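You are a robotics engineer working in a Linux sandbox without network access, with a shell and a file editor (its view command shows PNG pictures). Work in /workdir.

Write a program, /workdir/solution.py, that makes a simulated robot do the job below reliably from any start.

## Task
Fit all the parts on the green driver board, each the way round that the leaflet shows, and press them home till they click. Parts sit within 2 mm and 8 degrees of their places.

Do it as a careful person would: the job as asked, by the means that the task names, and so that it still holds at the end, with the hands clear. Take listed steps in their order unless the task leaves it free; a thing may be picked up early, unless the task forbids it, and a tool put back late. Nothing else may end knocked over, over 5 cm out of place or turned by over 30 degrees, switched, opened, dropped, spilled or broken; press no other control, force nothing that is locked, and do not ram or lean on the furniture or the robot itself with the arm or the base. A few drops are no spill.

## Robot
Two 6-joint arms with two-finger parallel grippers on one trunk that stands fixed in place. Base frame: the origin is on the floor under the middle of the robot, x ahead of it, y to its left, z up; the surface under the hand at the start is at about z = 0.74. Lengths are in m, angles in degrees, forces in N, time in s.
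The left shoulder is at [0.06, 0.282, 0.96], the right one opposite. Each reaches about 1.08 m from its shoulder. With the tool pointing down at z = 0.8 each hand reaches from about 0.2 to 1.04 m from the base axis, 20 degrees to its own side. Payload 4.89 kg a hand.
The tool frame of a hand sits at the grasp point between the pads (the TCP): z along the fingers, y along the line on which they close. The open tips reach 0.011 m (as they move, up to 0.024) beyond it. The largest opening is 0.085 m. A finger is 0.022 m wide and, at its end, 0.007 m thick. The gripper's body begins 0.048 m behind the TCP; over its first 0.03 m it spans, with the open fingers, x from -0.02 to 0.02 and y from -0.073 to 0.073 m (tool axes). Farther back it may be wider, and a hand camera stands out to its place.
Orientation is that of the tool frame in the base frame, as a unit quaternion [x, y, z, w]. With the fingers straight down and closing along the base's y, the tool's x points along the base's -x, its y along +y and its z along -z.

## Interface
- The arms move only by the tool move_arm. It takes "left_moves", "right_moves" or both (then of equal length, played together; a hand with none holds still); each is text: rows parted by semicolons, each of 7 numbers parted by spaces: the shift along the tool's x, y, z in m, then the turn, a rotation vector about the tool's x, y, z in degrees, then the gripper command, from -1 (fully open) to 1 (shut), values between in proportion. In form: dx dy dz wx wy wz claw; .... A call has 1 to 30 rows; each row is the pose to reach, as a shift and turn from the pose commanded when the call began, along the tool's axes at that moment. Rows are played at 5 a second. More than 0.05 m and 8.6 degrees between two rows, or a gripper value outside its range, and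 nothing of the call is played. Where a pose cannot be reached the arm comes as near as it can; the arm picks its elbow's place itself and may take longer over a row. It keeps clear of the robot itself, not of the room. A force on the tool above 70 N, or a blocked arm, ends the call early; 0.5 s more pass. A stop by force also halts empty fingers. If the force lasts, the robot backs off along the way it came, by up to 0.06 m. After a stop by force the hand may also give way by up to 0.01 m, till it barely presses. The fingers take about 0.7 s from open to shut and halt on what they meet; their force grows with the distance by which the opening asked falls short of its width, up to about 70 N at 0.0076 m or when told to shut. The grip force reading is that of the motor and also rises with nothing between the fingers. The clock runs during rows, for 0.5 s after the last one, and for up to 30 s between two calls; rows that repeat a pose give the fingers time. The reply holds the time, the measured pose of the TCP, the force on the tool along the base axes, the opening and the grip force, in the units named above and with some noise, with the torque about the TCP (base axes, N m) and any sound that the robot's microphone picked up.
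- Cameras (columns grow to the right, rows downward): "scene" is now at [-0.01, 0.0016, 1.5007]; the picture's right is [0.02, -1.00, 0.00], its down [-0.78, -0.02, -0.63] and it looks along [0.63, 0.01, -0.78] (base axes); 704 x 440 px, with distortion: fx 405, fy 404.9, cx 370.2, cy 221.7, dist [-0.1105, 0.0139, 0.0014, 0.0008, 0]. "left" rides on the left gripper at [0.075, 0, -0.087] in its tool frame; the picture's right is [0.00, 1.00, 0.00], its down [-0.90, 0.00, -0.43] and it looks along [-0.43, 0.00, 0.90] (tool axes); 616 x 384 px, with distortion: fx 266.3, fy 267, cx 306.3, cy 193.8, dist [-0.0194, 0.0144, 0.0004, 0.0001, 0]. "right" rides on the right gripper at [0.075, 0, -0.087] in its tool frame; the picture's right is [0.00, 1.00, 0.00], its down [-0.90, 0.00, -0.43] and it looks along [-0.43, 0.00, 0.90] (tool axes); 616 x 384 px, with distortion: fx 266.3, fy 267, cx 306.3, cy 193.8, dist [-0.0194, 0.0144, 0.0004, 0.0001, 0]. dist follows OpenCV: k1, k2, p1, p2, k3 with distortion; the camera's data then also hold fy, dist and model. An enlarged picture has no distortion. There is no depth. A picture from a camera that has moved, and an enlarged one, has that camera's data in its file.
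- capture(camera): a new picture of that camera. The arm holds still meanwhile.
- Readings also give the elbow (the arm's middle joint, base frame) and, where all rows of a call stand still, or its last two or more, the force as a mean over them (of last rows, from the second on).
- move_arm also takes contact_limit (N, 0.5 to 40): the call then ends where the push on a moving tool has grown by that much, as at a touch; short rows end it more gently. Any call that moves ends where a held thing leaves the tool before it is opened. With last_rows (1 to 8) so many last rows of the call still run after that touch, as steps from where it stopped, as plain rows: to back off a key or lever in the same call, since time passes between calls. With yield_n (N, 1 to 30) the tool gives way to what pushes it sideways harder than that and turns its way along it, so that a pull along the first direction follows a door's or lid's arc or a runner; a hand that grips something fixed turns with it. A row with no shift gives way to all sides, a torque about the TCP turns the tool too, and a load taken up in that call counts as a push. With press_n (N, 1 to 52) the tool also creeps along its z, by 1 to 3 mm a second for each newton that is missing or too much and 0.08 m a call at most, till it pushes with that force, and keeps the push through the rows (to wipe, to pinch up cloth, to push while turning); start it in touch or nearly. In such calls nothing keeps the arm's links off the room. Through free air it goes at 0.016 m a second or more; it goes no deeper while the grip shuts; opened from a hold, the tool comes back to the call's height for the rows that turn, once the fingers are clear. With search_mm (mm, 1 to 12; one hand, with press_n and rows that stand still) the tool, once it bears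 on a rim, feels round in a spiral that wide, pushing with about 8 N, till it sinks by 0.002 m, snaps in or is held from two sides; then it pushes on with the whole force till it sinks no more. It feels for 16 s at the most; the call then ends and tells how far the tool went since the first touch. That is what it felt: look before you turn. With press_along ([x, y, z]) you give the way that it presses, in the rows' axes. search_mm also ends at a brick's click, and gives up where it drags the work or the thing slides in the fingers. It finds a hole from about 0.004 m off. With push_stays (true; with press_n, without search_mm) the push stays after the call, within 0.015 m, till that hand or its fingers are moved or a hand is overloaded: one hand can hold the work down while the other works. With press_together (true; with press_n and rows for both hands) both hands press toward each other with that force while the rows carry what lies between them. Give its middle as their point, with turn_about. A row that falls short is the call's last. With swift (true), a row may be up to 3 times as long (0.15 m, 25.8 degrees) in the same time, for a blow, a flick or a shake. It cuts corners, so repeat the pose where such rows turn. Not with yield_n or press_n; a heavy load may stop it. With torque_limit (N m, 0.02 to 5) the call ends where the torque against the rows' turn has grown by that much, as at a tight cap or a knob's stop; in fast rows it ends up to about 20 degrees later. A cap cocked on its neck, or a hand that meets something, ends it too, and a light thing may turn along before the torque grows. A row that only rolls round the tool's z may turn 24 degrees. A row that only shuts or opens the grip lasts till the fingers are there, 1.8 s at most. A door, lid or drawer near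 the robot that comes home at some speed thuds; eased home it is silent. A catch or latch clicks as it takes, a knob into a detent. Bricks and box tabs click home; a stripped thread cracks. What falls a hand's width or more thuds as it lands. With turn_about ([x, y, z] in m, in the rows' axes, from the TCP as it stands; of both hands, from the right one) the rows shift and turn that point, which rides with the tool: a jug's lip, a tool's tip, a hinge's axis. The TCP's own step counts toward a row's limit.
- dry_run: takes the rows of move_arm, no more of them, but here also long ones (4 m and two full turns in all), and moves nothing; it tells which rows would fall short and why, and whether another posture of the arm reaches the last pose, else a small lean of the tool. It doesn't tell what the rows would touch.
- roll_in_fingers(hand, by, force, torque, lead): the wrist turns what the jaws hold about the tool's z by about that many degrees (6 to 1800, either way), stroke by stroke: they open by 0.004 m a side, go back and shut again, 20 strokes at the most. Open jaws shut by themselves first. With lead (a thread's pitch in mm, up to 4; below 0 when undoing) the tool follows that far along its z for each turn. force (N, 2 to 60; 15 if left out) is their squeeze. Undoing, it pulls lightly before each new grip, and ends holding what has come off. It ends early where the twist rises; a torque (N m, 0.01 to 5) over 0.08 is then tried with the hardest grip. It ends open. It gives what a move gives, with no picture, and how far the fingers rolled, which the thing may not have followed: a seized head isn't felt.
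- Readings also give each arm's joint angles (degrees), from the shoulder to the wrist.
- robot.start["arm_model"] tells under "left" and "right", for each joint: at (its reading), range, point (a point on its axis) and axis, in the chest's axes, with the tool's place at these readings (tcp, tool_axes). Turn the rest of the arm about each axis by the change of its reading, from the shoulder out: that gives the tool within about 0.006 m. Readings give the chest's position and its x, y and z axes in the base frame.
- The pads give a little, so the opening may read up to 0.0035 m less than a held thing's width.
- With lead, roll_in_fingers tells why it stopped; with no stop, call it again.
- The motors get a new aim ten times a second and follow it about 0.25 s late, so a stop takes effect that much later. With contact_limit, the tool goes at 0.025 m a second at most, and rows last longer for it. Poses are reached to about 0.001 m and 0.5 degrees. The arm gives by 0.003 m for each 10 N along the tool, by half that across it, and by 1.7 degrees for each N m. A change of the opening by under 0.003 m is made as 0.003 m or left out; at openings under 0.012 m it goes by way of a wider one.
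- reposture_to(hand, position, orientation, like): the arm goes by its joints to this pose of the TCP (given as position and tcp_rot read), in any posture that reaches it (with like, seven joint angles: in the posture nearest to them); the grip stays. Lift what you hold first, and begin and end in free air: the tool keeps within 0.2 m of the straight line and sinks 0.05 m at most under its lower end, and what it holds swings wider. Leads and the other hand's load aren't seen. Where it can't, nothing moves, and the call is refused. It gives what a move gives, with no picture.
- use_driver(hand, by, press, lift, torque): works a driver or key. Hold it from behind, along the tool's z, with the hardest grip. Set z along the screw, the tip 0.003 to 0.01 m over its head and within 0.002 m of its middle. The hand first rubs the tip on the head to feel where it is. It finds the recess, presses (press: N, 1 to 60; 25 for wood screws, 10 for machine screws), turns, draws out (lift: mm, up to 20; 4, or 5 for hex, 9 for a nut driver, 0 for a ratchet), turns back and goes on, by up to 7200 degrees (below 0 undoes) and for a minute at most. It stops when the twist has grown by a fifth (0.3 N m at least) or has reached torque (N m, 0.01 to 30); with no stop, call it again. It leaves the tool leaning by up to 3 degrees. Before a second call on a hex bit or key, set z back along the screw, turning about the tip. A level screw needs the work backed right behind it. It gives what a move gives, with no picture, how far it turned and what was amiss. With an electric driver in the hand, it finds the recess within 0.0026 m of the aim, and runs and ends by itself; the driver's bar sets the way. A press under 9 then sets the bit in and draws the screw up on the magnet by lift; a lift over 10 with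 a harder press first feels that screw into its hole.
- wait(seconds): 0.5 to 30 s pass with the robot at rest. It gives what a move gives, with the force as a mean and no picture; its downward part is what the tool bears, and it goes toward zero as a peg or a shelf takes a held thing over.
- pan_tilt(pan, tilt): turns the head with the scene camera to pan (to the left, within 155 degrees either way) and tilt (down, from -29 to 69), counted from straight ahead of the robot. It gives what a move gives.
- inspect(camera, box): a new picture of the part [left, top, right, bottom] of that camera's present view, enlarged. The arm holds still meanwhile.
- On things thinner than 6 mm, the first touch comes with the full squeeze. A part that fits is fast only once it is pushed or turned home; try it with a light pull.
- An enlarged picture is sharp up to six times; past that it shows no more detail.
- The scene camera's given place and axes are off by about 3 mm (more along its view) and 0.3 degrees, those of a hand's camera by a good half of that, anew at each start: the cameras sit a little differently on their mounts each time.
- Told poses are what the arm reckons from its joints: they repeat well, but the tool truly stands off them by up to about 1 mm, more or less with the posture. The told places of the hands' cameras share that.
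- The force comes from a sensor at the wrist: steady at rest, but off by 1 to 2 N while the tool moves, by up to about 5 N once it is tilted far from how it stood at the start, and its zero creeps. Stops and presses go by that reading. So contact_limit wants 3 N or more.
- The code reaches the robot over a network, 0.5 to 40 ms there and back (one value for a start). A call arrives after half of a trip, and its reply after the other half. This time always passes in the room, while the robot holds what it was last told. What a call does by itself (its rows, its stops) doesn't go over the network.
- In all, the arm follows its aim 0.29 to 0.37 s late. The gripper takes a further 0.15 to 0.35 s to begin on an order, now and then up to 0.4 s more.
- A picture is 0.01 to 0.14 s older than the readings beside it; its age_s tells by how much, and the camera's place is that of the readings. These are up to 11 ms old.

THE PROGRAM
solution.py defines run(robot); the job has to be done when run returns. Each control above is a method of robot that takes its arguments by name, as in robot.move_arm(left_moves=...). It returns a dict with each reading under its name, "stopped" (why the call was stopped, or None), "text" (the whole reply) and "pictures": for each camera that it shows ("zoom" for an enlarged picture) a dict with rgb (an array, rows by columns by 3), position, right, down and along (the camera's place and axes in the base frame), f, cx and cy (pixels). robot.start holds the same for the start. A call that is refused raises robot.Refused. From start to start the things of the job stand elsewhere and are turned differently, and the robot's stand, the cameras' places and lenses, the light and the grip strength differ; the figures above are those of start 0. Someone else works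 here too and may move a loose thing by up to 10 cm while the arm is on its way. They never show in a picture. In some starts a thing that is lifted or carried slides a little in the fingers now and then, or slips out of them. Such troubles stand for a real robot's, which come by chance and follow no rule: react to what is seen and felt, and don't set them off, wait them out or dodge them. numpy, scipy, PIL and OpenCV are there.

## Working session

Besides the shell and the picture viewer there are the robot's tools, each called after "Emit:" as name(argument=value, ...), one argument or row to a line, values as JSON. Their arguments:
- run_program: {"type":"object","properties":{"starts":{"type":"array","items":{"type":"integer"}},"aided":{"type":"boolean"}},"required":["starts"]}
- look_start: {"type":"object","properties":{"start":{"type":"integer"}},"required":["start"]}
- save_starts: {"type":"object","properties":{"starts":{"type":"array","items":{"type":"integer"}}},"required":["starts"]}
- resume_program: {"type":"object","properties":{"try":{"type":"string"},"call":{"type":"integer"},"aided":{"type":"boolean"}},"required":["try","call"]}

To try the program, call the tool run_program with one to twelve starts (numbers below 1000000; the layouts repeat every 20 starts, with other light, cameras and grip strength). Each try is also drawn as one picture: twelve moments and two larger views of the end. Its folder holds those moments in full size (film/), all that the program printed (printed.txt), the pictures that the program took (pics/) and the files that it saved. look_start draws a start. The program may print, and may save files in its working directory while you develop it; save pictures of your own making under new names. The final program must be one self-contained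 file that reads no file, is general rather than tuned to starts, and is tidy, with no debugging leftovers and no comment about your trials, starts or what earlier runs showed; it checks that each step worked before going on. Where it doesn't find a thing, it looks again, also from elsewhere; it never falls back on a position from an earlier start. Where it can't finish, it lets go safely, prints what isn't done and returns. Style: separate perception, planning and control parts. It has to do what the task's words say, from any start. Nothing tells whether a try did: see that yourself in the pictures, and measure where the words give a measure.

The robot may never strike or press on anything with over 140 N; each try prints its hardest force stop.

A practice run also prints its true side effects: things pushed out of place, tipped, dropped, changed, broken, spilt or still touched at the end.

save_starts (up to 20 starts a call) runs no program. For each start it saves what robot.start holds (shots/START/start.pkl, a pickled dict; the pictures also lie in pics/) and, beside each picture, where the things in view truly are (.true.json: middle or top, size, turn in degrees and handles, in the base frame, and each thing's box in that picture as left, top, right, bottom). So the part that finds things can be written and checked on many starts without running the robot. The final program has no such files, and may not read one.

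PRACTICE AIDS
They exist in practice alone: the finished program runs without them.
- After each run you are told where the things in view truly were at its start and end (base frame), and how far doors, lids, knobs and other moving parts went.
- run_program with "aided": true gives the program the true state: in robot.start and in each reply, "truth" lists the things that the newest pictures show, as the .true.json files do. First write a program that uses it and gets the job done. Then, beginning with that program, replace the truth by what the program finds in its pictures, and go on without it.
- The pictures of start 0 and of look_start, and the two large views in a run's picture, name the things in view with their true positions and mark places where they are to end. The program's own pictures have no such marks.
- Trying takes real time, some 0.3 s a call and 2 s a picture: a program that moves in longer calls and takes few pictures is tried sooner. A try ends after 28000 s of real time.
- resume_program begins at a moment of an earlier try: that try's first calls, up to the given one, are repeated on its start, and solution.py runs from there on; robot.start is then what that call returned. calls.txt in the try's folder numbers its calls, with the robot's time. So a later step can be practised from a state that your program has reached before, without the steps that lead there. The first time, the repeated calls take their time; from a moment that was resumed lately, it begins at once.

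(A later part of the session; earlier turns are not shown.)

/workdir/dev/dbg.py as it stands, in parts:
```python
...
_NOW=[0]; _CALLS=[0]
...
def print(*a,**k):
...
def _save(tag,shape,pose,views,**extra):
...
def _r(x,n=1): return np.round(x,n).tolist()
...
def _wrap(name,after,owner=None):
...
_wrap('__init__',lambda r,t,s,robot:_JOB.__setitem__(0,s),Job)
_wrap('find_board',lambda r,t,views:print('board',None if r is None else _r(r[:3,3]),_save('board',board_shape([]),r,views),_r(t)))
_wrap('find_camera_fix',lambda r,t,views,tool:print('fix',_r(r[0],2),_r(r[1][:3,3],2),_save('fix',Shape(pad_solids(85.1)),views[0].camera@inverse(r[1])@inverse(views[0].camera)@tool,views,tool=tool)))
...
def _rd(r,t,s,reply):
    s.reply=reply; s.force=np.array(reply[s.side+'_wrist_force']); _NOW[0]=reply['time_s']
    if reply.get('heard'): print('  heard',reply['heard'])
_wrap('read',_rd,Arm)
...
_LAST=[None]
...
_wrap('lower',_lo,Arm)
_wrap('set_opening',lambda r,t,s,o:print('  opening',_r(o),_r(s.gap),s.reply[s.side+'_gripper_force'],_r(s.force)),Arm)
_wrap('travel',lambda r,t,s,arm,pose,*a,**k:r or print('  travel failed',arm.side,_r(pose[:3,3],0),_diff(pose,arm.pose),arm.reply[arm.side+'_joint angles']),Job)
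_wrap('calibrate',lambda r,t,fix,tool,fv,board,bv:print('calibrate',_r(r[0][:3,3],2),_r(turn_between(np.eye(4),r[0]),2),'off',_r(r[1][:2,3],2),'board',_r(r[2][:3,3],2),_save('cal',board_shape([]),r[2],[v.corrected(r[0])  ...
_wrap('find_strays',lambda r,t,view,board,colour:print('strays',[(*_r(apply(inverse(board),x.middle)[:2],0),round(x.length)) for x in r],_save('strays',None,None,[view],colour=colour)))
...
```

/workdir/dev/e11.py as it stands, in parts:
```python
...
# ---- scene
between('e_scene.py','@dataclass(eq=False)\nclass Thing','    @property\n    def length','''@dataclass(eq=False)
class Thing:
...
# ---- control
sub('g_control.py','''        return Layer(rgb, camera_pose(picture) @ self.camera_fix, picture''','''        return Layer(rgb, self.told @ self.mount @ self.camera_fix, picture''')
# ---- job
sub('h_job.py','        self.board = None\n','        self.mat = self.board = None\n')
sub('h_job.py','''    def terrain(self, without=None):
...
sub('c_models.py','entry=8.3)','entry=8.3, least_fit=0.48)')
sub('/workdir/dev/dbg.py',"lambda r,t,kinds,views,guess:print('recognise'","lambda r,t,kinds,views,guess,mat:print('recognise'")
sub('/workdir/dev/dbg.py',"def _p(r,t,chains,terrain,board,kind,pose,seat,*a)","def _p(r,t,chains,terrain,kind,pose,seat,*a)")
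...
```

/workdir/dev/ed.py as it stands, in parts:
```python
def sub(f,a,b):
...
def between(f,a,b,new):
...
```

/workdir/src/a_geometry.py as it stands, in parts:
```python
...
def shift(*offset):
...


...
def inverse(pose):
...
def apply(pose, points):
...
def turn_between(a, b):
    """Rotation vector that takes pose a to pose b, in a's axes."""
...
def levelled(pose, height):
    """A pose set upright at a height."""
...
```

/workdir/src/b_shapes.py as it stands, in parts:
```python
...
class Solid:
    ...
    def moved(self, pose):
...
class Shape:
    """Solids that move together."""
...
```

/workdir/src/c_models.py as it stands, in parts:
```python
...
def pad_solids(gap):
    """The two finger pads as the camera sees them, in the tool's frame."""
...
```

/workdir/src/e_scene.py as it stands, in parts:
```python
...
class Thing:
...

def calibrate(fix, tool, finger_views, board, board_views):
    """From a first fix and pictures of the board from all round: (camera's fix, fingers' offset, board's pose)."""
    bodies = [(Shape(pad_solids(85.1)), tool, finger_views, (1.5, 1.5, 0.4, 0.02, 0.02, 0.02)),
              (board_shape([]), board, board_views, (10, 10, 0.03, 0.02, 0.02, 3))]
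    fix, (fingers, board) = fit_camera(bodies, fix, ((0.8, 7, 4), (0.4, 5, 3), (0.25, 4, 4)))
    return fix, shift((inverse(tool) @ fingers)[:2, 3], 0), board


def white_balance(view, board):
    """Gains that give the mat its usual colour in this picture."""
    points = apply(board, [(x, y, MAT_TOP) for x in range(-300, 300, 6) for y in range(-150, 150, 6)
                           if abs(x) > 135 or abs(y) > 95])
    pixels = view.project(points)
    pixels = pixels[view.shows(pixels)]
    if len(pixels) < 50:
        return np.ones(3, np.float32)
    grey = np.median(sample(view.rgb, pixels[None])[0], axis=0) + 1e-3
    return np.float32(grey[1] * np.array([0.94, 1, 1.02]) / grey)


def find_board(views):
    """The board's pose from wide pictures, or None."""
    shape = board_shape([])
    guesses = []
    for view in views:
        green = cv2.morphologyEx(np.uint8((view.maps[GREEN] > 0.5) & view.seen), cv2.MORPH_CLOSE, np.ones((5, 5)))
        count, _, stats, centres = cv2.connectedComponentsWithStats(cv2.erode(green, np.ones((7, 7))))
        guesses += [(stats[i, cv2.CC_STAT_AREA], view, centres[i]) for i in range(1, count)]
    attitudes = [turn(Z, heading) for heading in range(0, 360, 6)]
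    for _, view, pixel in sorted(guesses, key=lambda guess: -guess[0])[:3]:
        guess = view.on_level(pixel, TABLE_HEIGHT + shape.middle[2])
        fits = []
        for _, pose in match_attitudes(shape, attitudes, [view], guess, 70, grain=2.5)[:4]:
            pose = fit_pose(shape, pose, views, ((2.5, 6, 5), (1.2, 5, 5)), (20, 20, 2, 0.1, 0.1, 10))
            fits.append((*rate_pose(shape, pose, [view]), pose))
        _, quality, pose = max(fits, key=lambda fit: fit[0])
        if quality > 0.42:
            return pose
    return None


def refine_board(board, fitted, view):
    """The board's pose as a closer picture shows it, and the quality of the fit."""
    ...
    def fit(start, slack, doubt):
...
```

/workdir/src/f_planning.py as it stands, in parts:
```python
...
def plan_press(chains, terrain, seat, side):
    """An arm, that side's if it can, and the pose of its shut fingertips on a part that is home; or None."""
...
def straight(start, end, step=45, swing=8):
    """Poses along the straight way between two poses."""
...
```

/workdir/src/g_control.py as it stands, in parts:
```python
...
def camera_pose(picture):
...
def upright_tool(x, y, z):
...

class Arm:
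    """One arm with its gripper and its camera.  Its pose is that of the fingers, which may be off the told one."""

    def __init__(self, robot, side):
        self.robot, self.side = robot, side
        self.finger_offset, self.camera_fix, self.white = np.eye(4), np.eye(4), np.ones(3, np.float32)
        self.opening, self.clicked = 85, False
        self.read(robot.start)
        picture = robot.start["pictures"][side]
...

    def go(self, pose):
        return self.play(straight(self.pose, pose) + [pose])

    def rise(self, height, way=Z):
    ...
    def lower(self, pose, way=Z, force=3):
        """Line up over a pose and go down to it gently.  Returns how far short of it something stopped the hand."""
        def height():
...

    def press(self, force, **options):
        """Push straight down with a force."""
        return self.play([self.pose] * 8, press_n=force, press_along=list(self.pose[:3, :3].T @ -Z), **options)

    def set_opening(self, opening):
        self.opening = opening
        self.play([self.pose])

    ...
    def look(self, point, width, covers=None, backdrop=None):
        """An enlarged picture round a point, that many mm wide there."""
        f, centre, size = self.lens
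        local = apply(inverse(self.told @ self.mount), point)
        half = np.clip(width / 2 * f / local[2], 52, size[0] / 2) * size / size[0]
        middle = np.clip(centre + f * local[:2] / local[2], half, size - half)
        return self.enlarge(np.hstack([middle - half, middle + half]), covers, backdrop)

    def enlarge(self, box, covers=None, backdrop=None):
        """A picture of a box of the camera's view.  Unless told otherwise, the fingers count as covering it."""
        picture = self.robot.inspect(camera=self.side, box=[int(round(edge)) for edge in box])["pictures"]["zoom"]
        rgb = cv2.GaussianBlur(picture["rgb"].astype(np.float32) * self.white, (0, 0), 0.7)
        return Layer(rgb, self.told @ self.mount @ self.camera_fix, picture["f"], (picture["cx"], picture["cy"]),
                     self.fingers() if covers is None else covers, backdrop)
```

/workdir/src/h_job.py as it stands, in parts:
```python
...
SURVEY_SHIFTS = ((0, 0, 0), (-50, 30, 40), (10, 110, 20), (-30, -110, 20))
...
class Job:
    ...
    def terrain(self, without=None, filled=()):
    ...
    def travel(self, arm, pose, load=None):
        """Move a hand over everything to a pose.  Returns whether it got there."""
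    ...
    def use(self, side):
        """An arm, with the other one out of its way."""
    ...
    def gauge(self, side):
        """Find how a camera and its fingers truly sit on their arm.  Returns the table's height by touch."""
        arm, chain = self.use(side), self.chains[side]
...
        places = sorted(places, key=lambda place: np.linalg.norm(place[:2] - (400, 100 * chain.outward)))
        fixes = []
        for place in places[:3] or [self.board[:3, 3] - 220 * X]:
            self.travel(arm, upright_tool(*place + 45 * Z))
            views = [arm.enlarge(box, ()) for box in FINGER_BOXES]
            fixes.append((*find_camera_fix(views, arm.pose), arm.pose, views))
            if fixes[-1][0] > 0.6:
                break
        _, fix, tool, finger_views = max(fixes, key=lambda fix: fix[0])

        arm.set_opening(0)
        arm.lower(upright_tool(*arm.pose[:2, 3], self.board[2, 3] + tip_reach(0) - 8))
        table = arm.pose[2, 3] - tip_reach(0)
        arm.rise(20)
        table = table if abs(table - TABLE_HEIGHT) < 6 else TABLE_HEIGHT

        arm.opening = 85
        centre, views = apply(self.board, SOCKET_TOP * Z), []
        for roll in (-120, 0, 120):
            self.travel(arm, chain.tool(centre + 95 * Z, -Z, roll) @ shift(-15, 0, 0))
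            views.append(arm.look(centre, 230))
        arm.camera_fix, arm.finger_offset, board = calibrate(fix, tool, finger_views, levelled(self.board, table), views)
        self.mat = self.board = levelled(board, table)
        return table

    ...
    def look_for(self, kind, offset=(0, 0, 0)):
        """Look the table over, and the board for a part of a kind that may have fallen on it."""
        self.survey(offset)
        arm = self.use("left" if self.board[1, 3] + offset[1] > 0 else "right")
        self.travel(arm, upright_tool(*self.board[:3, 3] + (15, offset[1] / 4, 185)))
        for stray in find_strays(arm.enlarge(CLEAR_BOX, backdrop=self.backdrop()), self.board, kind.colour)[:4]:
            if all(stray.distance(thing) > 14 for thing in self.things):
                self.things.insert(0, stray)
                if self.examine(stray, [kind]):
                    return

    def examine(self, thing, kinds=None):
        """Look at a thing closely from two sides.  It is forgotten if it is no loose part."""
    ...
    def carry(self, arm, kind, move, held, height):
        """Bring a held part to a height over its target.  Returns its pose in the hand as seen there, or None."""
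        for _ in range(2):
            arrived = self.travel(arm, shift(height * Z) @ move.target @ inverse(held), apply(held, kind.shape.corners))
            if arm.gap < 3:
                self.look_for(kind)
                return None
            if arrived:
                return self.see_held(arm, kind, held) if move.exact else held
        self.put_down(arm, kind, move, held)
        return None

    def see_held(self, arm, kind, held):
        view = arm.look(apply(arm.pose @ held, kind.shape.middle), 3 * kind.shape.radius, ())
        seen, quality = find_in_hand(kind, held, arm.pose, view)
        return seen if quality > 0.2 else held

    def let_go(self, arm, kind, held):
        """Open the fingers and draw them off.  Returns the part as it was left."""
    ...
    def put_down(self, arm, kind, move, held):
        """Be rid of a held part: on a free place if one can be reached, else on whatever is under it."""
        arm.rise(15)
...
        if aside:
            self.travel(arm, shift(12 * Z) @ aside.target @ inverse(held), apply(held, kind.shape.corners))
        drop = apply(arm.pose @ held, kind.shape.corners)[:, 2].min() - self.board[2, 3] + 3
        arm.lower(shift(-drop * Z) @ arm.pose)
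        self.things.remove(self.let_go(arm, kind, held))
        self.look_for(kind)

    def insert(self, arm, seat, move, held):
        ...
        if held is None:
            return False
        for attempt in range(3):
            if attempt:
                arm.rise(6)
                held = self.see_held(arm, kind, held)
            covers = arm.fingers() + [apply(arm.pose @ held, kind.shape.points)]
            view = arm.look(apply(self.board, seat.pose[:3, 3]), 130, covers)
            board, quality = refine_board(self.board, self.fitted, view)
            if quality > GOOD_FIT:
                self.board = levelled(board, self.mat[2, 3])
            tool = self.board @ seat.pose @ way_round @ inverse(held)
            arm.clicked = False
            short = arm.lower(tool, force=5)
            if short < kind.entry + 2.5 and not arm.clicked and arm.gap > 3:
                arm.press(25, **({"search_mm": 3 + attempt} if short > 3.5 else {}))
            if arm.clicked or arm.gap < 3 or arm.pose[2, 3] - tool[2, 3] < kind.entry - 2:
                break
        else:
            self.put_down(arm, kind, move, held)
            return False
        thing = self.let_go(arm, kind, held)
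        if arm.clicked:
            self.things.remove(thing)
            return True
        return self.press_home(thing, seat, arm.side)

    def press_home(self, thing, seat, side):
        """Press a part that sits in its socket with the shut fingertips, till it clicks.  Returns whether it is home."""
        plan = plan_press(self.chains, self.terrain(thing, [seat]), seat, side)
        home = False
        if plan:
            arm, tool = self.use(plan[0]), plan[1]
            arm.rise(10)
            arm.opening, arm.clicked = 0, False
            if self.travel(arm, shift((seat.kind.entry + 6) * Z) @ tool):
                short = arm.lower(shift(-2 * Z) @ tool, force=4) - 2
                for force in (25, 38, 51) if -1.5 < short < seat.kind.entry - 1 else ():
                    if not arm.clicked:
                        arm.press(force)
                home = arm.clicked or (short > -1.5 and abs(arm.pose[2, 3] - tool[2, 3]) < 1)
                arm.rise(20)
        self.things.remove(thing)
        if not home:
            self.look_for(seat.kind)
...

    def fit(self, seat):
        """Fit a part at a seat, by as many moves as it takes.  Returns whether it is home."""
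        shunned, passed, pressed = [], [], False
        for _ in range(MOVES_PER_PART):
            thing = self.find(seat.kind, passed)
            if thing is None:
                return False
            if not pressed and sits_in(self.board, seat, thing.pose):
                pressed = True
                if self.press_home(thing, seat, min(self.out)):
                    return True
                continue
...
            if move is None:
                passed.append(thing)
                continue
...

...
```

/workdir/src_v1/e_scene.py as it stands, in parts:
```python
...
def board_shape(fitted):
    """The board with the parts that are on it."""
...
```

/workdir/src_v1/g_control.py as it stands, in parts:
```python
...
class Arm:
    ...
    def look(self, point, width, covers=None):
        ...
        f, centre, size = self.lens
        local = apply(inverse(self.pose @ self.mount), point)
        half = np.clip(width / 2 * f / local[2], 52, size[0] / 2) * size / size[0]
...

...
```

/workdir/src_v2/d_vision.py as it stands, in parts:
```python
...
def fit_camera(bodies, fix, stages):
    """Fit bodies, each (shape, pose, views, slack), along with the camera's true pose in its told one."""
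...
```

```bash
cd /workdir/dev; cat > e14.py <<'E'
from ed import *
# control
between('g_control.py','class Arm:','    def go(self, pose):','''GIVE = np.array([0.15, 0.15, 0.3])  # mm by which an arm gives for each newton, along the tool's axes
PRESSES = (10, 20, 29, 38, 46, 54, 54, 54)


class Arm:
    """One arm with its gripper and its camera."""

    def __init__(self, robot, side):
        self.robot, self.side = robot, side
        self.camera_fix, self.white = np.eye(4), np.ones(3, np.float32)
        self.opening, self.clicked = 85, False
        self.read(robot.start)
        picture = robot.start["pictures"][side]
        self.mount = inverse(self.pose) @ camera_pose(picture)
        self.lens = picture["f"], np.array([picture["cx"], picture["cy"]]), np.array(picture["rgb"].shape[1::-1])

    def read(self, reply):
        self.pose = shift(np.array(reply[f"{self.side}_position"]) * 1000)
        self.pose[:3, :3] = Rotation.from_quat(reply[f"{self.side}_tcp_rot"]).as_matrix()
        self.gap = reply[f"{self.side}_finger_gap"] * 1000
        self.force = np.array(reply[f"{self.side}_wrist_force"])
        self.clicked |= any(sound in str(reply.get("heard")) for sound in ("snap", "click"))

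    def play(self, poses, **options):
        """Go through the poses, one a row.  Returns why the arm stopped early, or None."""
        claw = np.clip(1 - self.opening / 42.5, -1, 1)
        for first in range(0, len(poses), 30):
            start = poses[first - 1] if first else self.pose
            rows = [(*(inverse(start) @ pose)[:3, 3] / 1000, *turn_between(start, pose), claw)
                    for pose in poses[first:first + 30]]
            text = "; ".join(" ".join(f"{value:.5f}" for value in row) for row in rows)
            try:
                reply = self.robot.move_arm(**{f"{self.side}_moves": text}, **options)
            except self.robot.Refused as refusal:
                return str(refusal) or "refused"
            self.read(reply)
            if reply["stopped"]:
                return reply["stopped"]
        return None

''')
between('g_control.py','    def press(self, force, **options):','    def set_opening','''    def bear(self, force):
        """Move the arm's aim by as much as should bring the force on the tool to this one."""
        axes = self.pose[:3, :3]
        return self.play([shift(axes @ (GIVE * (axes.T @ (self.force - force)))) @ self.pose])

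    def press(self, lowest):
        """Push straight down, harder and harder, till there is a click or the tool is at a height.  Then ease off."""
        rest = self.force
        for force in PRESSES:
            if self.clicked or self.pose[2, 3] < lowest or self.bear(rest + force * Z):
                break
        for _ in range(3):
            if np.linalg.norm(self.force - rest) > 4:
                self.bear(rest + Z)

    def feel_round(self, width):
        """Press lightly and feel in a spiral for an opening."""
        self.play([self.pose] * 8, press_n=10, press_along=list(self.pose[:3, :3].T @ -Z), search_mm=width)

''')
sub('g_control.py','inverse(self.told @ self.mount)','inverse(self.pose @ self.mount)')
sub('g_control.py','self.told @ self.mount @ self.camera_fix','self.pose @ self.mount @ self.camera_fix')
# scene
between('e_scene.py','def calibrate','def white_balance','''def calibrate(fix, tool, finger_views, board, board_views):
    """From a first fix and pictures of the fingers and of the board from all round: (camera's fix, board's pose)."""
    bodies = [(Shape(pad_solids(85.1)), tool, finger_views, (1.5, 0.05, 0.4, 0.02, 0.02, 0.02)),
              (board_shape([]), board, board_views, (10, 10, 0.03, 0.02, 0.02, 3))]
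    fix, (_, board) = fit_camera(bodies, fix, ((0.8, 7, 4), (0.4, 5, 3), (0.25, 4, 4)))
    return fix, board


''')
sub('e_scene.py','''def find_board(views):
    """The board's pose from wide pictures, or None."""
    shape = board_shape([])''','''def find_board(views, fitted=()):
    """The board's pose from wide pictures, or None."""
    shape = board_shape(fitted)''')
# job
sub('h_job.py','arm.camera_fix, arm.finger_offset, board = calibrate','arm.camera_fix, board = calibrate')
sub('h_job.py','"""Find how a camera and its fingers truly sit on their arm.','"""Find how a camera truly sits on its hand.')
sub('h_job.py','''                if self.examine(stray, [kind]):
                    return
''','''                if self.examine(stray) and stray.kind is kind:
                    return

    def look_for_board(self, arm):
        """Find the board anew from high above, for it may have been moved."""
        for offset in SURVEY_SHIFTS:
            self.travel(arm, upright_tool(*self.mat[:3, 3] + offset + (-60, 0, 330)))
            board = find_board([arm.enlarge((0, 0, *arm.lens[2]))], self.fitted)
            if board is not None:
                self.board = levelled(board, self.mat[2, 3])
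                return
''')
between('h_job.py','        for _ in range(2):\n            arrived','    def see_held','''        tool = shift(height * Z) @ move.target @ inverse(held)
        arrived = self.travel(arm, shift(18 * Z) @ tool, apply(held, kind.shape.corners))
        if arrived and not arm.play(straight(arm.pose, tool, 5) + [tool], contact_limit=10):
            return self.see_held(arm, kind, held) if move.exact else held
        if arm.gap < 3:
            self.look_for(kind)
        else:
            self.put_down(arm, kind, move, held)
        return None

''')
sub('h_job.py','self.travel(arm, shift(12 * Z) @ aside.target','self.travel(arm, shift(30 * Z) @ aside.target')
between('h_job.py','            board, quality = refine_board(self.board','    def fit(self, seat)','''            board, quality = refine_board(self.board, self.fitted, view)
            if quality < 0.25:
                self.look_for_board(arm)
                break
            self.board = levelled(board, self.mat[2, 3])
            tool = self.board @ seat.pose @ way_round @ inverse(held)
            arm.clicked = False
            if arm.lower(tool, force=5) < kind.entry + 2.5 and arm.gap > 3:
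                if attempt and not arm.clicked:
                    arm.feel_round(2 + attempt)
                arm.press(tool[2, 3] - 3)
            if arm.clicked or arm.gap < 3 or arm.pose[2, 3] - tool[2, 3] < kind.entry - 2:
                thing = self.let_go(arm, kind, held)
                self.things.remove(thing)
                return arm.clicked or self.press_home(seat, arm.side)
        self.put_down(arm, kind, move, held)
        return False

    def press_home(self, seat, side):
        """Press a part that sits in its socket with the shut fingertips, till it clicks.  Returns whether it is home."""
        plan = plan_press(self.chains, self.terrain(filled=[seat]), seat, side)
        home = False
        if plan:
            arm, tool = self.use(plan[0]), plan[1]
            arm.rise(10)
            arm.opening, arm.clicked = 0, False
            if self.travel(arm, shift((seat.kind.entry + 16) * Z) @ tool):
                if -1.5 < arm.lower(shift(-2 * Z) @ tool, force=4) - 2 < seat.kind.entry + 1:
                    arm.press(tool[2, 3] - 3)
                    home = arm.clicked or abs(arm.pose[2, 3] - tool[2, 3]) < 1
                arm.rise(20)
        if not home:
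            self.look_for(seat.kind)
        return home

''')
sub('h_job.py','''                pressed = True
                if self.press_home(thing, seat, min(self.out)):''','''                pressed = True
                self.things.remove(thing)
                if self.press_home(seat, min(self.out)):''')
D='/workdir/dev/dbg.py'
sub(D,"""'off',_r(r[1][:2,3],2),'board',_r(r[2][:3,3],2),_save('cal',board_shape([]),r[2],""","""'board',_r(r[1][:3,3],2),_save('cal',board_shape([]),r[1],""")
sub(D,"lambda r,t,views:print('board'","lambda r,t,views,*a:print('board'")
sub(D,"    if reply.get('heard')","    if _NOW[0]>2300: raise RuntimeError('time cap')\n    if reply.get('heard')")
sub(D,"_wrap('set_opening'","_wrap('bear',lambda r,t,s,f:print('  b',_r(s.pose[:3,3]-_LAST[0][:3,3]),_r(s.force,0)),Arm)\n_wrap('push',lambda r,t,s,th,m:print('  PUSH'),Job)\n_wrap('set_opening'")
E
python e14.py; python build.py dbg.py; sed -n '/def carry/,/def fit(/p' ../src/h_job.py
```

```text
    def carry(self, arm, kind, move, held, height):
        """Bring a held part to a height over its target.  Returns its pose in the hand as seen there, or None."""
        tool = shift(height * Z) @ move.target @ inverse(held)
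        arrived = self.travel(arm, shift(18 * Z) @ tool, apply(held, kind.shape.corners))
        if arrived and not arm.play(straight(arm.pose, tool, 5) + [tool], contact_limit=10):
            return self.see_held(arm, kind, held) if move.exact else held
        if arm.gap < 3:
            self.look_for(kind)
        else:
            self.put_down(arm, kind, move, held)
        return None

    def see_held(self, arm, kind, held):
        view = arm.look(apply(arm.pose @ held, kind.shape.middle), 3 * kind.shape.radius, ())
        seen, quality = find_in_hand(kind, held, arm.pose, view)
        return seen if quality > 0.2 else held

    def let_go(self, arm, kind, held):
        """Open the fingers and draw them off.  Returns the part as it was left."""
        thing = Thing.part(kind, arm.pose @ held)
        arm.set_opening(max(arm.gap, 6) + FINGER_PLAY)
        arm.rise(26, way_out(arm.pose))
        self.things.insert(0, thing)
        return thing

    def set_down(self, arm, kind, move, held):
        """Rest a held part on the table or the mat."""
        held = self.carry(arm, kind, move, held, 12)
        if held is None:
            return
        short = arm.lower(shift(-4 * Z) @ move.target @ inverse(held)) - 4
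        thing = self.let_go(arm, kind, held)
        sure = move.exact and abs(short) < 2.5 and thing.pose[2, 2] > 0.99
        thing.become(kind, settled(kind, at_rest(kind, thing.pose), self.mat))
        if not sure:
            thing.pose = None

    def put_down(self, arm, kind, move, held):
        """Be rid of a held part: on a free place if one can be reached, else on whatever is under it."""
        arm.rise(15)
        aside = plan_put_down(self.chains, self.terrain(), kind, move, arm.pose, held)
        if aside:
            self.travel(arm, shift(30 * Z) @ aside.target @ inverse(held), apply(held, kind.shape.corners))
        drop = apply(arm.pose @ held, kind.shape.corners)[:, 2].min() - self.board[2, 3] + 3
        arm.lower(shift(-drop * Z) @ arm.pose)
        self.things.remove(self.let_go(arm, kind, held))
        self.look_for(kind)

    def insert(self, arm, seat, move, held):
        """Bring a held part into its socket and push it.  Returns whether it clicked home."""
        kind = seat.kind
        way_round = inverse(self.board @ shift(PROUD * Z) @ seat.pose) @ move.target
        held = self.carry(arm, kind, move, held, kind.entry + 4)
        if held is None:
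            return False
        for attempt in range(3):
            if attempt:
                arm.rise(6)
                held = self.see_held(arm, kind, held)
            covers = arm.fingers() + [apply(arm.pose @ held, kind.shape.points)]
            view = arm.look(apply(self.board, seat.pose[:3, 3]), 130, covers)
            board, quality = refine_board(self.board, self.fitted, view)
            if quality < 0.25:
                self.look_for_board(arm)
                break
            self.board = levelled(board, self.mat[2, 3])
            tool = self.board @ seat.pose @ way_round @ inverse(held)
            arm.clicked = False
            if arm.lower(tool, force=5) < kind.entry + 2.5 and arm.gap > 3:
                if attempt and not arm.clicked:
                    arm.feel_round(2 + attempt)
                arm.press(tool[2, 3] - 3)
            if arm.clicked or arm.gap < 3 or arm.pose[2, 3] - tool[2, 3] < kind.entry - 2:
                thing = self.let_go(arm, kind, held)
                self.things.remove(thing)
                return arm.clicked or self.press_home(seat, arm.side)
        self.put_down(arm, kind, move, held)
        return False

    def press_home(self, seat, side):
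        """Press a part that sits in its socket with the shut fingertips, till it clicks.  Returns whether it is home."""
        plan = plan_press(self.chains, self.terrain(filled=[seat]), seat, side)
        home = False
        if plan:
            arm, tool = self.use(plan[0]), plan[1]
            arm.rise(10)
            arm.opening, arm.clicked = 0, False
            if self.travel(arm, shift((seat.kind.entry + 16) * Z) @ tool):
                if -1.5 < arm.lower(shift(-2 * Z) @ tool, force=4) - 2 < seat.kind.entry + 1:
                    arm.press(tool[2, 3] - 3)
                    home = arm.clicked or abs(arm.pose[2, 3] - tool[2, 3]) < 1
                arm.rise(20)
        if not home:
            self.look_for(seat.kind)
        return home

    def fit(self, seat):
```

```bash
cd /workdir; ls; wc -l src/* solution.py; ls runs | tail -20
```

```text
dev
pics
runs
shots
solution.py
src
src_v1
src_v2
start0
tmp
    98 src/a_geometry.py
    75 src/b_shapes.py
   180 src/c_models.py
   364 src/d_vision.py
   279 src/e_scene.py
   464 src/f_planning.py
   116 src/g_control.py
   381 src/h_job.py
  2035 solution.py
  3992 total
009_start0
010_start0
010_start8
011_start2
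011_start3
011_start5
011_start8
012_start2
012_start3
012_start8
013_start0
013_start12
013_start15
013_start4
013_start7
013_start8
014_start0
014_start12
014_start4
014_start8
```

```bash
cd /workdir; cat src/g_control.py src/h_job.py
```

```text
# ======================================================================================
# Control
# ======================================================================================

def camera_pose(picture):
    pose = frame(picture["right"], picture["down"], picture["along"], np.array(picture["position"]) * 1000)
    pose[:3, :3] = Rotation.from_matrix(pose[:3, :3]).as_matrix()
    return pose


def upright_tool(x, y, z):
    return frame(-X, Y, -Z, (x, y, z))


GIVE = np.array([0.15, 0.15, 0.3])  # mm by which an arm gives for each newton, along the tool's axes
PRESSES = (10, 20, 29, 38, 46, 54, 54, 54)


class Arm:
    """One arm with its gripper and its camera."""

    def __init__(self, robot, side):
        self.robot, self.side = robot, side
        self.camera_fix, self.white = np.eye(4), np.ones(3, np.float32)
        self.opening, self.clicked = 85, False
        self.read(robot.start)
        picture = robot.start["pictures"][side]
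        self.mount = inverse(self.pose) @ camera_pose(picture)
        self.lens = picture["f"], np.array([picture["cx"], picture["cy"]]), np.array(picture["rgb"].shape[1::-1])

    def read(self, reply):
        self.pose = shift(np.array(reply[f"{self.side}_position"]) * 1000)
        self.pose[:3, :3] = Rotation.from_quat(reply[f"{self.side}_tcp_rot"]).as_matrix()
        self.gap = reply[f"{self.side}_finger_gap"] * 1000
        self.force = np.array(reply[f"{self.side}_wrist_force"])
        self.clicked |= any(sound in str(reply.get("heard")) for sound in ("snap", "click"))

    def play(self, poses, **options):
        """Go through the poses, one a row.  Returns why the arm stopped early, or None."""
        claw = np.clip(1 - self.opening / 42.5, -1, 1)
        for first in range(0, len(poses), 30):
            start = poses[first - 1] if first else self.pose
            rows = [(*(inverse(start) @ pose)[:3, 3] / 1000, *turn_between(start, pose), claw)
                    for pose in poses[first:first + 30]]
            text = "; ".join(" ".join(f"{value:.5f}" for value in row) for row in rows)
            try:
                reply = self.robot.move_arm(**{f"{self.side}_moves": text}, **options)
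            except self.robot.Refused as refusal:
                return str(refusal) or "refused"
            self.read(reply)
            if reply["stopped"]:
                return reply["stopped"]
        return None

    def go(self, pose):
        return self.play(straight(self.pose, pose) + [pose])

    def rise(self, height, way=Z):
        return self.go(shift(height * way) @ self.pose)

    def lower(self, pose, way=Z, force=3):
        """Line up over a pose and go down to it gently.  Returns how far short of it something stopped the hand."""
        def height():
            return (self.pose[:3, 3] - pose[:3, 3]) @ way

        top, near = (shift(distance * way) @ pose for distance in (height(), min(height(), 7)))
        self.play(straight(self.pose, top, 5, 3) + [top] + straight(top, near, 5) + straight(near, pose, 1.5) + [pose],
                  contact_limit=force)
        return height()

    def bear(self, force):
        """Move the arm's aim by as much as should bring the force on the tool to this one."""
        axes = self.pose[:3, :3]
        return self.play([shift(axes @ (GIVE * (axes.T @ (self.force - force)))) @ self.pose])

    def press(self, lowest):
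        """Push straight down, harder and harder, till there is a click or the tool is at a height.  Then ease off."""
        rest = self.force
        for force in PRESSES:
            if self.clicked or self.pose[2, 3] < lowest or self.bear(rest + force * Z):
                break
        for _ in range(3):
            if np.linalg.norm(self.force - rest) > 4:
                self.bear(rest + Z)

    def feel_round(self, width):
        """Press lightly and feel in a spiral for an opening."""
        self.play([self.pose] * 8, press_n=10, press_along=list(self.pose[:3, :3].T @ -Z), search_mm=width)

    def set_opening(self, opening):
        self.opening = opening
        self.play([self.pose])

    def holds(self, move):
        """Whether the fingers are shut on something as wide as a move expects."""
        return (move.width - 1.1 if move.exact else 3) < self.gap < move.width + 1.6

    def fingers(self):
        return [apply(self.pose, solid.corners) for solid in finger_solids(self.gap)]

    def look(self, point, width, covers=None, backdrop=None):
        """An enlarged picture round a point, that many mm wide there."""
        f, centre, size = self.lens
        local = apply(inverse(self.pose @ self.mount), point)
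        half = np.clip(width / 2 * f / local[2], 52, size[0] / 2) * size / size[0]
        middle = np.clip(centre + f * local[:2] / local[2], half, size - half)
        return self.enlarge(np.hstack([middle - half, middle + half]), covers, backdrop)

    def enlarge(self, box, covers=None, backdrop=None):
        """A picture of a box of the camera's view.  Unless told otherwise, the fingers count as covering it."""
        picture = self.robot.inspect(camera=self.side, box=[int(round(edge)) for edge in box])["pictures"]["zoom"]
        rgb = cv2.GaussianBlur(picture["rgb"].astype(np.float32) * self.white, (0, 0), 0.7)
        return Layer(rgb, self.pose @ self.mount @ self.camera_fix, picture["f"], (picture["cx"], picture["cy"]),
                     self.fingers() if covers is None else covers, backdrop)


# ======================================================================================
# The job
# ======================================================================================

PARKING = {"left": upright_tool(370, 500, 1100), "right": upright_tool(370, -370, 1100)}
FINGER_BOXES = ((130, 215, 250, 290), (365, 215, 485, 290))  # where a camera sees its open fingertips
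CLEAR_BOX = (143, 20, 473, 226)                              # where it sees past them
SURVEY_SHIFTS = ((0, 0, 0), (-50, 30, 40), (10, 110, 20), (-30, -110, 20))
MOVES_PER_PART = 14


class Job:
    """What is known of the table, and the steps of the work."""

    def __init__(self, robot):
        self.arms = {side: Arm(robot, side) for side in ("left", "right")}
        self.chains = {side: Chain(robot.start, side) for side in self.arms}
        self.mat = self.board = None
        self.things = []  # the loose things, those last handled first
        self.fitted = []
        self.out = set(self.arms)

    # ---- Getting about

    def terrain(self, without=None, filled=()):
        things = [thing for thing in self.things if thing is not without]
        return Terrain(self.mat, self.board, [*self.fitted, *filled], things)

    def travel(self, arm, pose, load=None):
        """Move a hand over everything to a pose.  Returns whether it got there."""
        def miss():
            return np.linalg.norm(arm.pose[:3, 3] - pose[:3, 3])

        stopped = arm.play(route(self.chains[arm.side], self.terrain(), arm.pose, pose, max(arm.gap, arm.opening), load))
        if not stopped and miss() > 2:
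            stopped = arm.go(pose)
        return not stopped and miss() < 3

    def park(self, side):
        if side in self.out:
            self.travel(self.arms[side], PARKING[side])
            self.out.remove(side)

    def use(self, side):
        """An arm, with the other one out of its way."""
        for other in self.out - {side}:
            self.park(other)
        self.out.add(side)
        return self.arms[side]

    # ---- Getting ready

    def set_up(self):
        """Find the board and the loose things, and gauge both arms.  Returns whether the board was found."""
        for x in (600, 720, 480):
            views = {}
            for side, arm in self.arms.items():
                arm.go(upright_tool(x, 150 * self.chains[side].outward, 1120))
                views[side] = arm.enlarge((0, 0, *arm.lens[2]))
            board = find_board(list(views.values()))
            if board is not None:
                break
        else:
            return False
        for side, arm in self.arms.items():
            arm.white = white_balance(views[side], board)
        self.mat = self.board = levelled(board, TABLE_HEIGHT)
        self.survey()
        tables = [self.gauge(side) for side in ("right", "left")]
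        self.mat = self.board = levelled(self.board, np.mean(tables))
        return True

    def gauge(self, side):
        """Find how a camera truly sits on its hand.  Returns the table's height by touch."""
        arm, chain = self.use(side), self.chains[side]
        places = free_places(self.terrain())
        places = sorted(places, key=lambda place: np.linalg.norm(place[:2] - (400, 100 * chain.outward)))
        fixes = []
        for place in places[:3] or [self.board[:3, 3] - 220 * X]:
            self.travel(arm, upright_tool(*place + 45 * Z))
            views = [arm.enlarge(box, ()) for box in FINGER_BOXES]
            fixes.append((*find_camera_fix(views, arm.pose), arm.pose, views))
            if fixes[-1][0] > 0.6:
                break
        _, fix, tool, finger_views = max(fixes, key=lambda fix: fix[0])

        arm.set_opening(0)
        arm.lower(upright_tool(*arm.pose[:2, 3], self.board[2, 3] + tip_reach(0) - 8))
        table = arm.pose[2, 3] - tip_reach(0)
        arm.rise(20)
        table = table if abs(table - TABLE_HEIGHT) < 6 else TABLE_HEIGHT

        arm.opening = 85
        centre, views = apply(self.board, SOCKET_TOP * Z), []
        for roll in (-120, 0, 120):
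            self.travel(arm, chain.tool(centre + 95 * Z, -Z, roll) @ shift(-15, 0, 0))
            views.append(arm.look(centre, 230))
        arm.camera_fix, board = calibrate(fix, tool, finger_views, levelled(self.board, table), views)
        self.mat = self.board = levelled(board, table)
        return table

    # ---- Finding things

    def backdrop(self):
        stands = [stand.moved(inverse(self.board) @ self.mat) for stand in STANDS]
        return board_shape(self.fitted, [BASE_PLATE, *stands]), self.board

    def on_board(self, thing):
        return np.all(np.abs(apply(inverse(self.board), thing.middle)[:2]) < BASE_PLATE.bounds[1, :2] + 8)

    def survey(self, offset=(0, 0, 0)):
        """Look the table over from above.  Things that have not moved keep what is known of them."""
        views = []
        for ahead in (30, -195):
            for side in sorted(self.arms, key=lambda side: side not in self.out):
                arm = self.arms[side]
                arm.opening = 85
                self.out.add(side)
                self.travel(arm, upright_tool(*self.mat[:3, 3] + offset + (ahead, 175 * self.chains[side].outward, 290)))
                views.append(arm.enlarge(CLEAR_BOX))
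        known = [thing for thing in self.things if thing.posed]
        strays = [thing for thing in known if self.on_board(thing)]
        found = [next((old for old in known if old.distance(new) < 7), new) for new in find_things(views, self.mat, self.board)
                 if all(new.distance(stray) > 18 for stray in strays)]
        self.things = list(dict.fromkeys(strays + found))

    def look_for(self, kind, offset=(0, 0, 0)):
        """Look the table over, and the board for a part of a kind that may have fallen on it."""
        self.survey(offset)
        arm = self.use("left" if self.board[1, 3] + offset[1] > 0 else "right")
        self.travel(arm, upright_tool(*self.board[:3, 3] + (15, offset[1] / 4, 185)))
        for stray in find_strays(arm.enlarge(CLEAR_BOX, backdrop=self.backdrop()), self.board, kind.colour)[:4]:
            if all(stray.distance(thing) > 14 for thing in self.things):
                self.things.insert(0, stray)
                if self.examine(stray) and stray.kind is kind:
                    return

    def look_for_board(self, arm):
        """Find the board anew from high above, for it may have been moved."""
        for offset in SURVEY_SHIFTS:
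            self.travel(arm, upright_tool(*self.mat[:3, 3] + offset + (-60, 0, 330)))
            board = find_board([arm.enlarge((0, 0, *arm.lens[2]))], self.fitted)
            if board is not None:
                self.board = levelled(board, self.mat[2, 3])
                return

    def examine(self, thing, kinds=None):
        """Look at a thing closely from two sides.  It is forgotten if it is no loose part."""
        middle = thing.middle
        plan = viewpoints(self.chains, {side: arm.mount for side, arm in self.arms.items()}, self.terrain(), middle)
        if plan:
            arm, chain = self.use(plan[0]), self.chains[plan[0]]
            arm.opening = VIEWING_GAP
            views = []
            for tool in sorted(plan[1], key=lambda tool: abs(chain.roll(tool) - chain.roll(arm.pose))):
                self.travel(arm, tool)
                views.append(arm.look(middle, 1.6 * max(thing.length, 20) + 40, backdrop=self.backdrop()))
            kinds = kinds or [kind for kind in KINDS if kind.colour == thing.colour and thing.kind in (None, kind)]
            kind, pose, quality = recognise(kinds, views, middle, self.mat)
            part = Thing.part(kind, settled(kind, pose, self.mat))
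            others = [other.middle for other in self.things if other.posed and other is not thing]
            others += [apply(self.board @ seat.pose, seat.kind.shape.middle) for seat in self.fitted]
            if quality > kind.least_fit and all(np.linalg.norm(part.middle - other) > 7 for other in others):
                thing.become(kind, part.pose)
                return True
        self.things.remove(thing)
        return False

    def find(self, kind, passed):
        """A loose part of a kind, with its pose and those of its neighbours known; None if none is seen."""
        length = np.linalg.norm((kind.shape.high - kind.shape.low)[:2])
        for offset in (None, *SURVEY_SHIFTS):
            if offset:
                self.look_for(kind, offset)
            any_colour = offset is SURVEY_SHIFTS[-1]
            candidates = [thing for thing in self.things if thing not in passed and thing.kind in (None, kind)
                          and (any_colour or thing.colour == kind.colour)]
            candidates.sort(key=lambda thing: -2 if self.on_board(thing) else -1 if thing.kind else abs(thing.length - length))
            for thing in candidates:
                if (thing.posed or self.examine(thing, KINDS if any_colour else None)) and thing.kind is kind:
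                    for other in list(self.things):
                        if not other.posed and other.distance(thing) < 22 + other.length:
                            self.examine(other)
                    return thing
            if passed:
                break
        return None

    # ---- Handling parts

    def take(self, thing, move):
        """Grip a part.  Returns its pose in the tool's frame, or None."""
        kind, arm = thing.kind, self.use(move.side)
        arm.opening = move.width + FINGER_PLAY
        way = way_out(thing.pose @ move.grip)
        if not self.travel(arm, shift(28 * way) @ thing.pose @ move.grip):
            return None
        pose = confirm(kind, thing.pose, arm.look(thing.middle, 30 + 2 * kind.shape.radius))
        if pose is None:
            self.things.remove(thing)
            self.look_for(kind)
            return None

        tool = pose @ move.grip
        tips = apply(tool, tip_points(round(arm.opening)))
        feel = 1.5 if (tips[:, 2] - floor_at(self.mat, tips)).min() < 1.6 else 0  # For a thin part, feel for the floor.
        if arm.lower(shift(-feel * way) @ tool, way) < feel + 2:
            held = inverse(move.grip)
            held[[0, 2], 3] = (inverse(arm.pose) @ pose)[[0, 2], 3]
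            arm.set_opening(0)
            if arm.holds(move):
                self.things.remove(thing)
                return held
            arm.set_opening(move.width + FINGER_PLAY)
        arm.rise(30, way)
        thing.pose = None
        return None

    def push(self, thing, move):
        """Slide a part along with the shut fingers."""
        arm, tool = self.use(move.side), thing.pose @ move.grip
        arm.opening = 0
        if self.travel(arm, shift(28 * Z) @ tool):
            if arm.lower(shift(-1.5 * Z) @ tool) < 3.5:
                start = shift(0.5 * Z) @ arm.pose
                end = move.target @ inverse(thing.pose) @ start
                arm.play([start] + straight(start, end, 4), contact_limit=8)
                thing.become(thing.kind, shift((arm.pose - start)[:2, 3], 0) @ thing.pose)
            arm.rise(30)
        thing.pose = None

    def carry(self, arm, kind, move, held, height):
        """Bring a held part to a height over its target.  Returns its pose in the hand as seen there, or None."""
        tool = shift(height * Z) @ move.target @ inverse(held)
        arrived = self.travel(arm, shift(18 * Z) @ tool, apply(held, kind.shape.corners))
        if arrived and not arm.play(straight(arm.pose, tool, 5) + [tool], contact_limit=10):
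            return self.see_held(arm, kind, held) if move.exact else held
        if arm.gap < 3:
            self.look_for(kind)
        else:
            self.put_down(arm, kind, move, held)
        return None

    def see_held(self, arm, kind, held):
        view = arm.look(apply(arm.pose @ held, kind.shape.middle), 3 * kind.shape.radius, ())
        seen, quality = find_in_hand(kind, held, arm.pose, view)
        return seen if quality > 0.2 else held

    def let_go(self, arm, kind, held):
        """Open the fingers and draw them off.  Returns the part as it was left."""
        thing = Thing.part(kind, arm.pose @ held)
        arm.set_opening(max(arm.gap, 6) + FINGER_PLAY)
        arm.rise(26, way_out(arm.pose))
        self.things.insert(0, thing)
        return thing

    def set_down(self, arm, kind, move, held):
        """Rest a held part on the table or the mat."""
        held = self.carry(arm, kind, move, held, 12)
        if held is None:
            return
        short = arm.lower(shift(-4 * Z) @ move.target @ inverse(held)) - 4
        thing = self.let_go(arm, kind, held)
        sure = move.exact and abs(short) < 2.5 and thing.pose[2, 2] > 0.99
        thing.become(kind, settled(kind, at_rest(kind, thing.pose), self.mat))
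        if not sure:
            thing.pose = None

    def put_down(self, arm, kind, move, held):
        """Be rid of a held part: on a free place if one can be reached, else on whatever is under it."""
        arm.rise(15)
        aside = plan_put_down(self.chains, self.terrain(), kind, move, arm.pose, held)
        if aside:
            self.travel(arm, shift(30 * Z) @ aside.target @ inverse(held), apply(held, kind.shape.corners))
        drop = apply(arm.pose @ held, kind.shape.corners)[:, 2].min() - self.board[2, 3] + 3
        arm.lower(shift(-drop * Z) @ arm.pose)
        self.things.remove(self.let_go(arm, kind, held))
        self.look_for(kind)

    def insert(self, arm, seat, move, held):
        """Bring a held part into its socket and push it.  Returns whether it clicked home."""
        kind = seat.kind
        way_round = inverse(self.board @ shift(PROUD * Z) @ seat.pose) @ move.target
        held = self.carry(arm, kind, move, held, kind.entry + 4)
        if held is None:
            return False
        for attempt in range(3):
            if attempt:
                arm.rise(6)
                held = self.see_held(arm, kind, held)
            covers = arm.fingers() + [apply(arm.pose @ held, kind.shape.points)]
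            view = arm.look(apply(self.board, seat.pose[:3, 3]), 130, covers)
            board, quality = refine_board(self.board, self.fitted, view)
            if quality < 0.25:
                self.look_for_board(arm)
                break
            self.board = levelled(board, self.mat[2, 3])
            tool = self.board @ seat.pose @ way_round @ inverse(held)
            arm.clicked = False
            if arm.lower(tool, force=5) < kind.entry + 2.5 and arm.gap > 3:
                if attempt and not arm.clicked:
                    arm.feel_round(2 + attempt)
                arm.press(tool[2, 3] - 3)
            if arm.clicked or arm.gap < 3 or arm.pose[2, 3] - tool[2, 3] < kind.entry - 2:
                thing = self.let_go(arm, kind, held)
                self.things.remove(thing)
                return arm.clicked or self.press_home(seat, arm.side)
        self.put_down(arm, kind, move, held)
        return False

    def press_home(self, seat, side):
        """Press a part that sits in its socket with the shut fingertips, till it clicks.  Returns whether it is home."""
        plan = plan_press(self.chains, self.terrain(filled=[seat]), seat, side)
        home = False
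        if plan:
            arm, tool = self.use(plan[0]), plan[1]
            arm.rise(10)
            arm.opening, arm.clicked = 0, False
            if self.travel(arm, shift((seat.kind.entry + 16) * Z) @ tool):
                if -1.5 < arm.lower(shift(-2 * Z) @ tool, force=4) - 2 < seat.kind.entry + 1:
                    arm.press(tool[2, 3] - 3)
                    home = arm.clicked or abs(arm.pose[2, 3] - tool[2, 3]) < 1
                arm.rise(20)
        if not home:
            self.look_for(seat.kind)
        return home

    def fit(self, seat):
        """Fit a part at a seat, by as many moves as it takes.  Returns whether it is home."""
        shunned, passed, pressed = [], [], False
        for _ in range(MOVES_PER_PART):
            thing = self.find(seat.kind, passed)
            if thing is None:
                return False
            if not pressed and sits_in(self.board, seat, thing.pose):
                pressed = True
                self.things.remove(thing)
                if self.press_home(seat, min(self.out)):
                    return True
                continue
            move = plan_move(self.chains, self.terrain(thing), thing.kind, thing.pose, seat, shunned)
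            if move is None:
                passed.append(thing)
                continue
            if move.width == 0:
                self.push(thing, move)
                shunned.append(move)
                continue
            held = self.take(thing, move)
            if held is None:
                shunned.append(move)
            elif not move.seats:
                self.set_down(self.arms[move.side], seat.kind, move, held)
            elif self.insert(self.arms[move.side], seat, move, held):
                return True
        return False

    def work(self):
        """Fit the parts in the leaflet's order, and go back to any that failed."""
        for second_round in (False, True):
            for seat in SEATS:
                if seat not in self.fitted:
                    if second_round:
                        self.things = []
                        self.look_for(seat.kind)
                    if self.fit(seat):
                        self.fitted.append(seat)
        for side in self.arms:
            self.park(side)


def run(robot):
    job = Job(robot)
    if not job.set_up():
        print("Not done: the driver board was not found.")
        return
    job.work()
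    missing = [f"{seat.kind.name} ({seat.label})" for seat in SEATS if seat not in job.fitted]
    print("Not done: " + ", ".join(missing) + "." if missing else "All the parts are home.")
```

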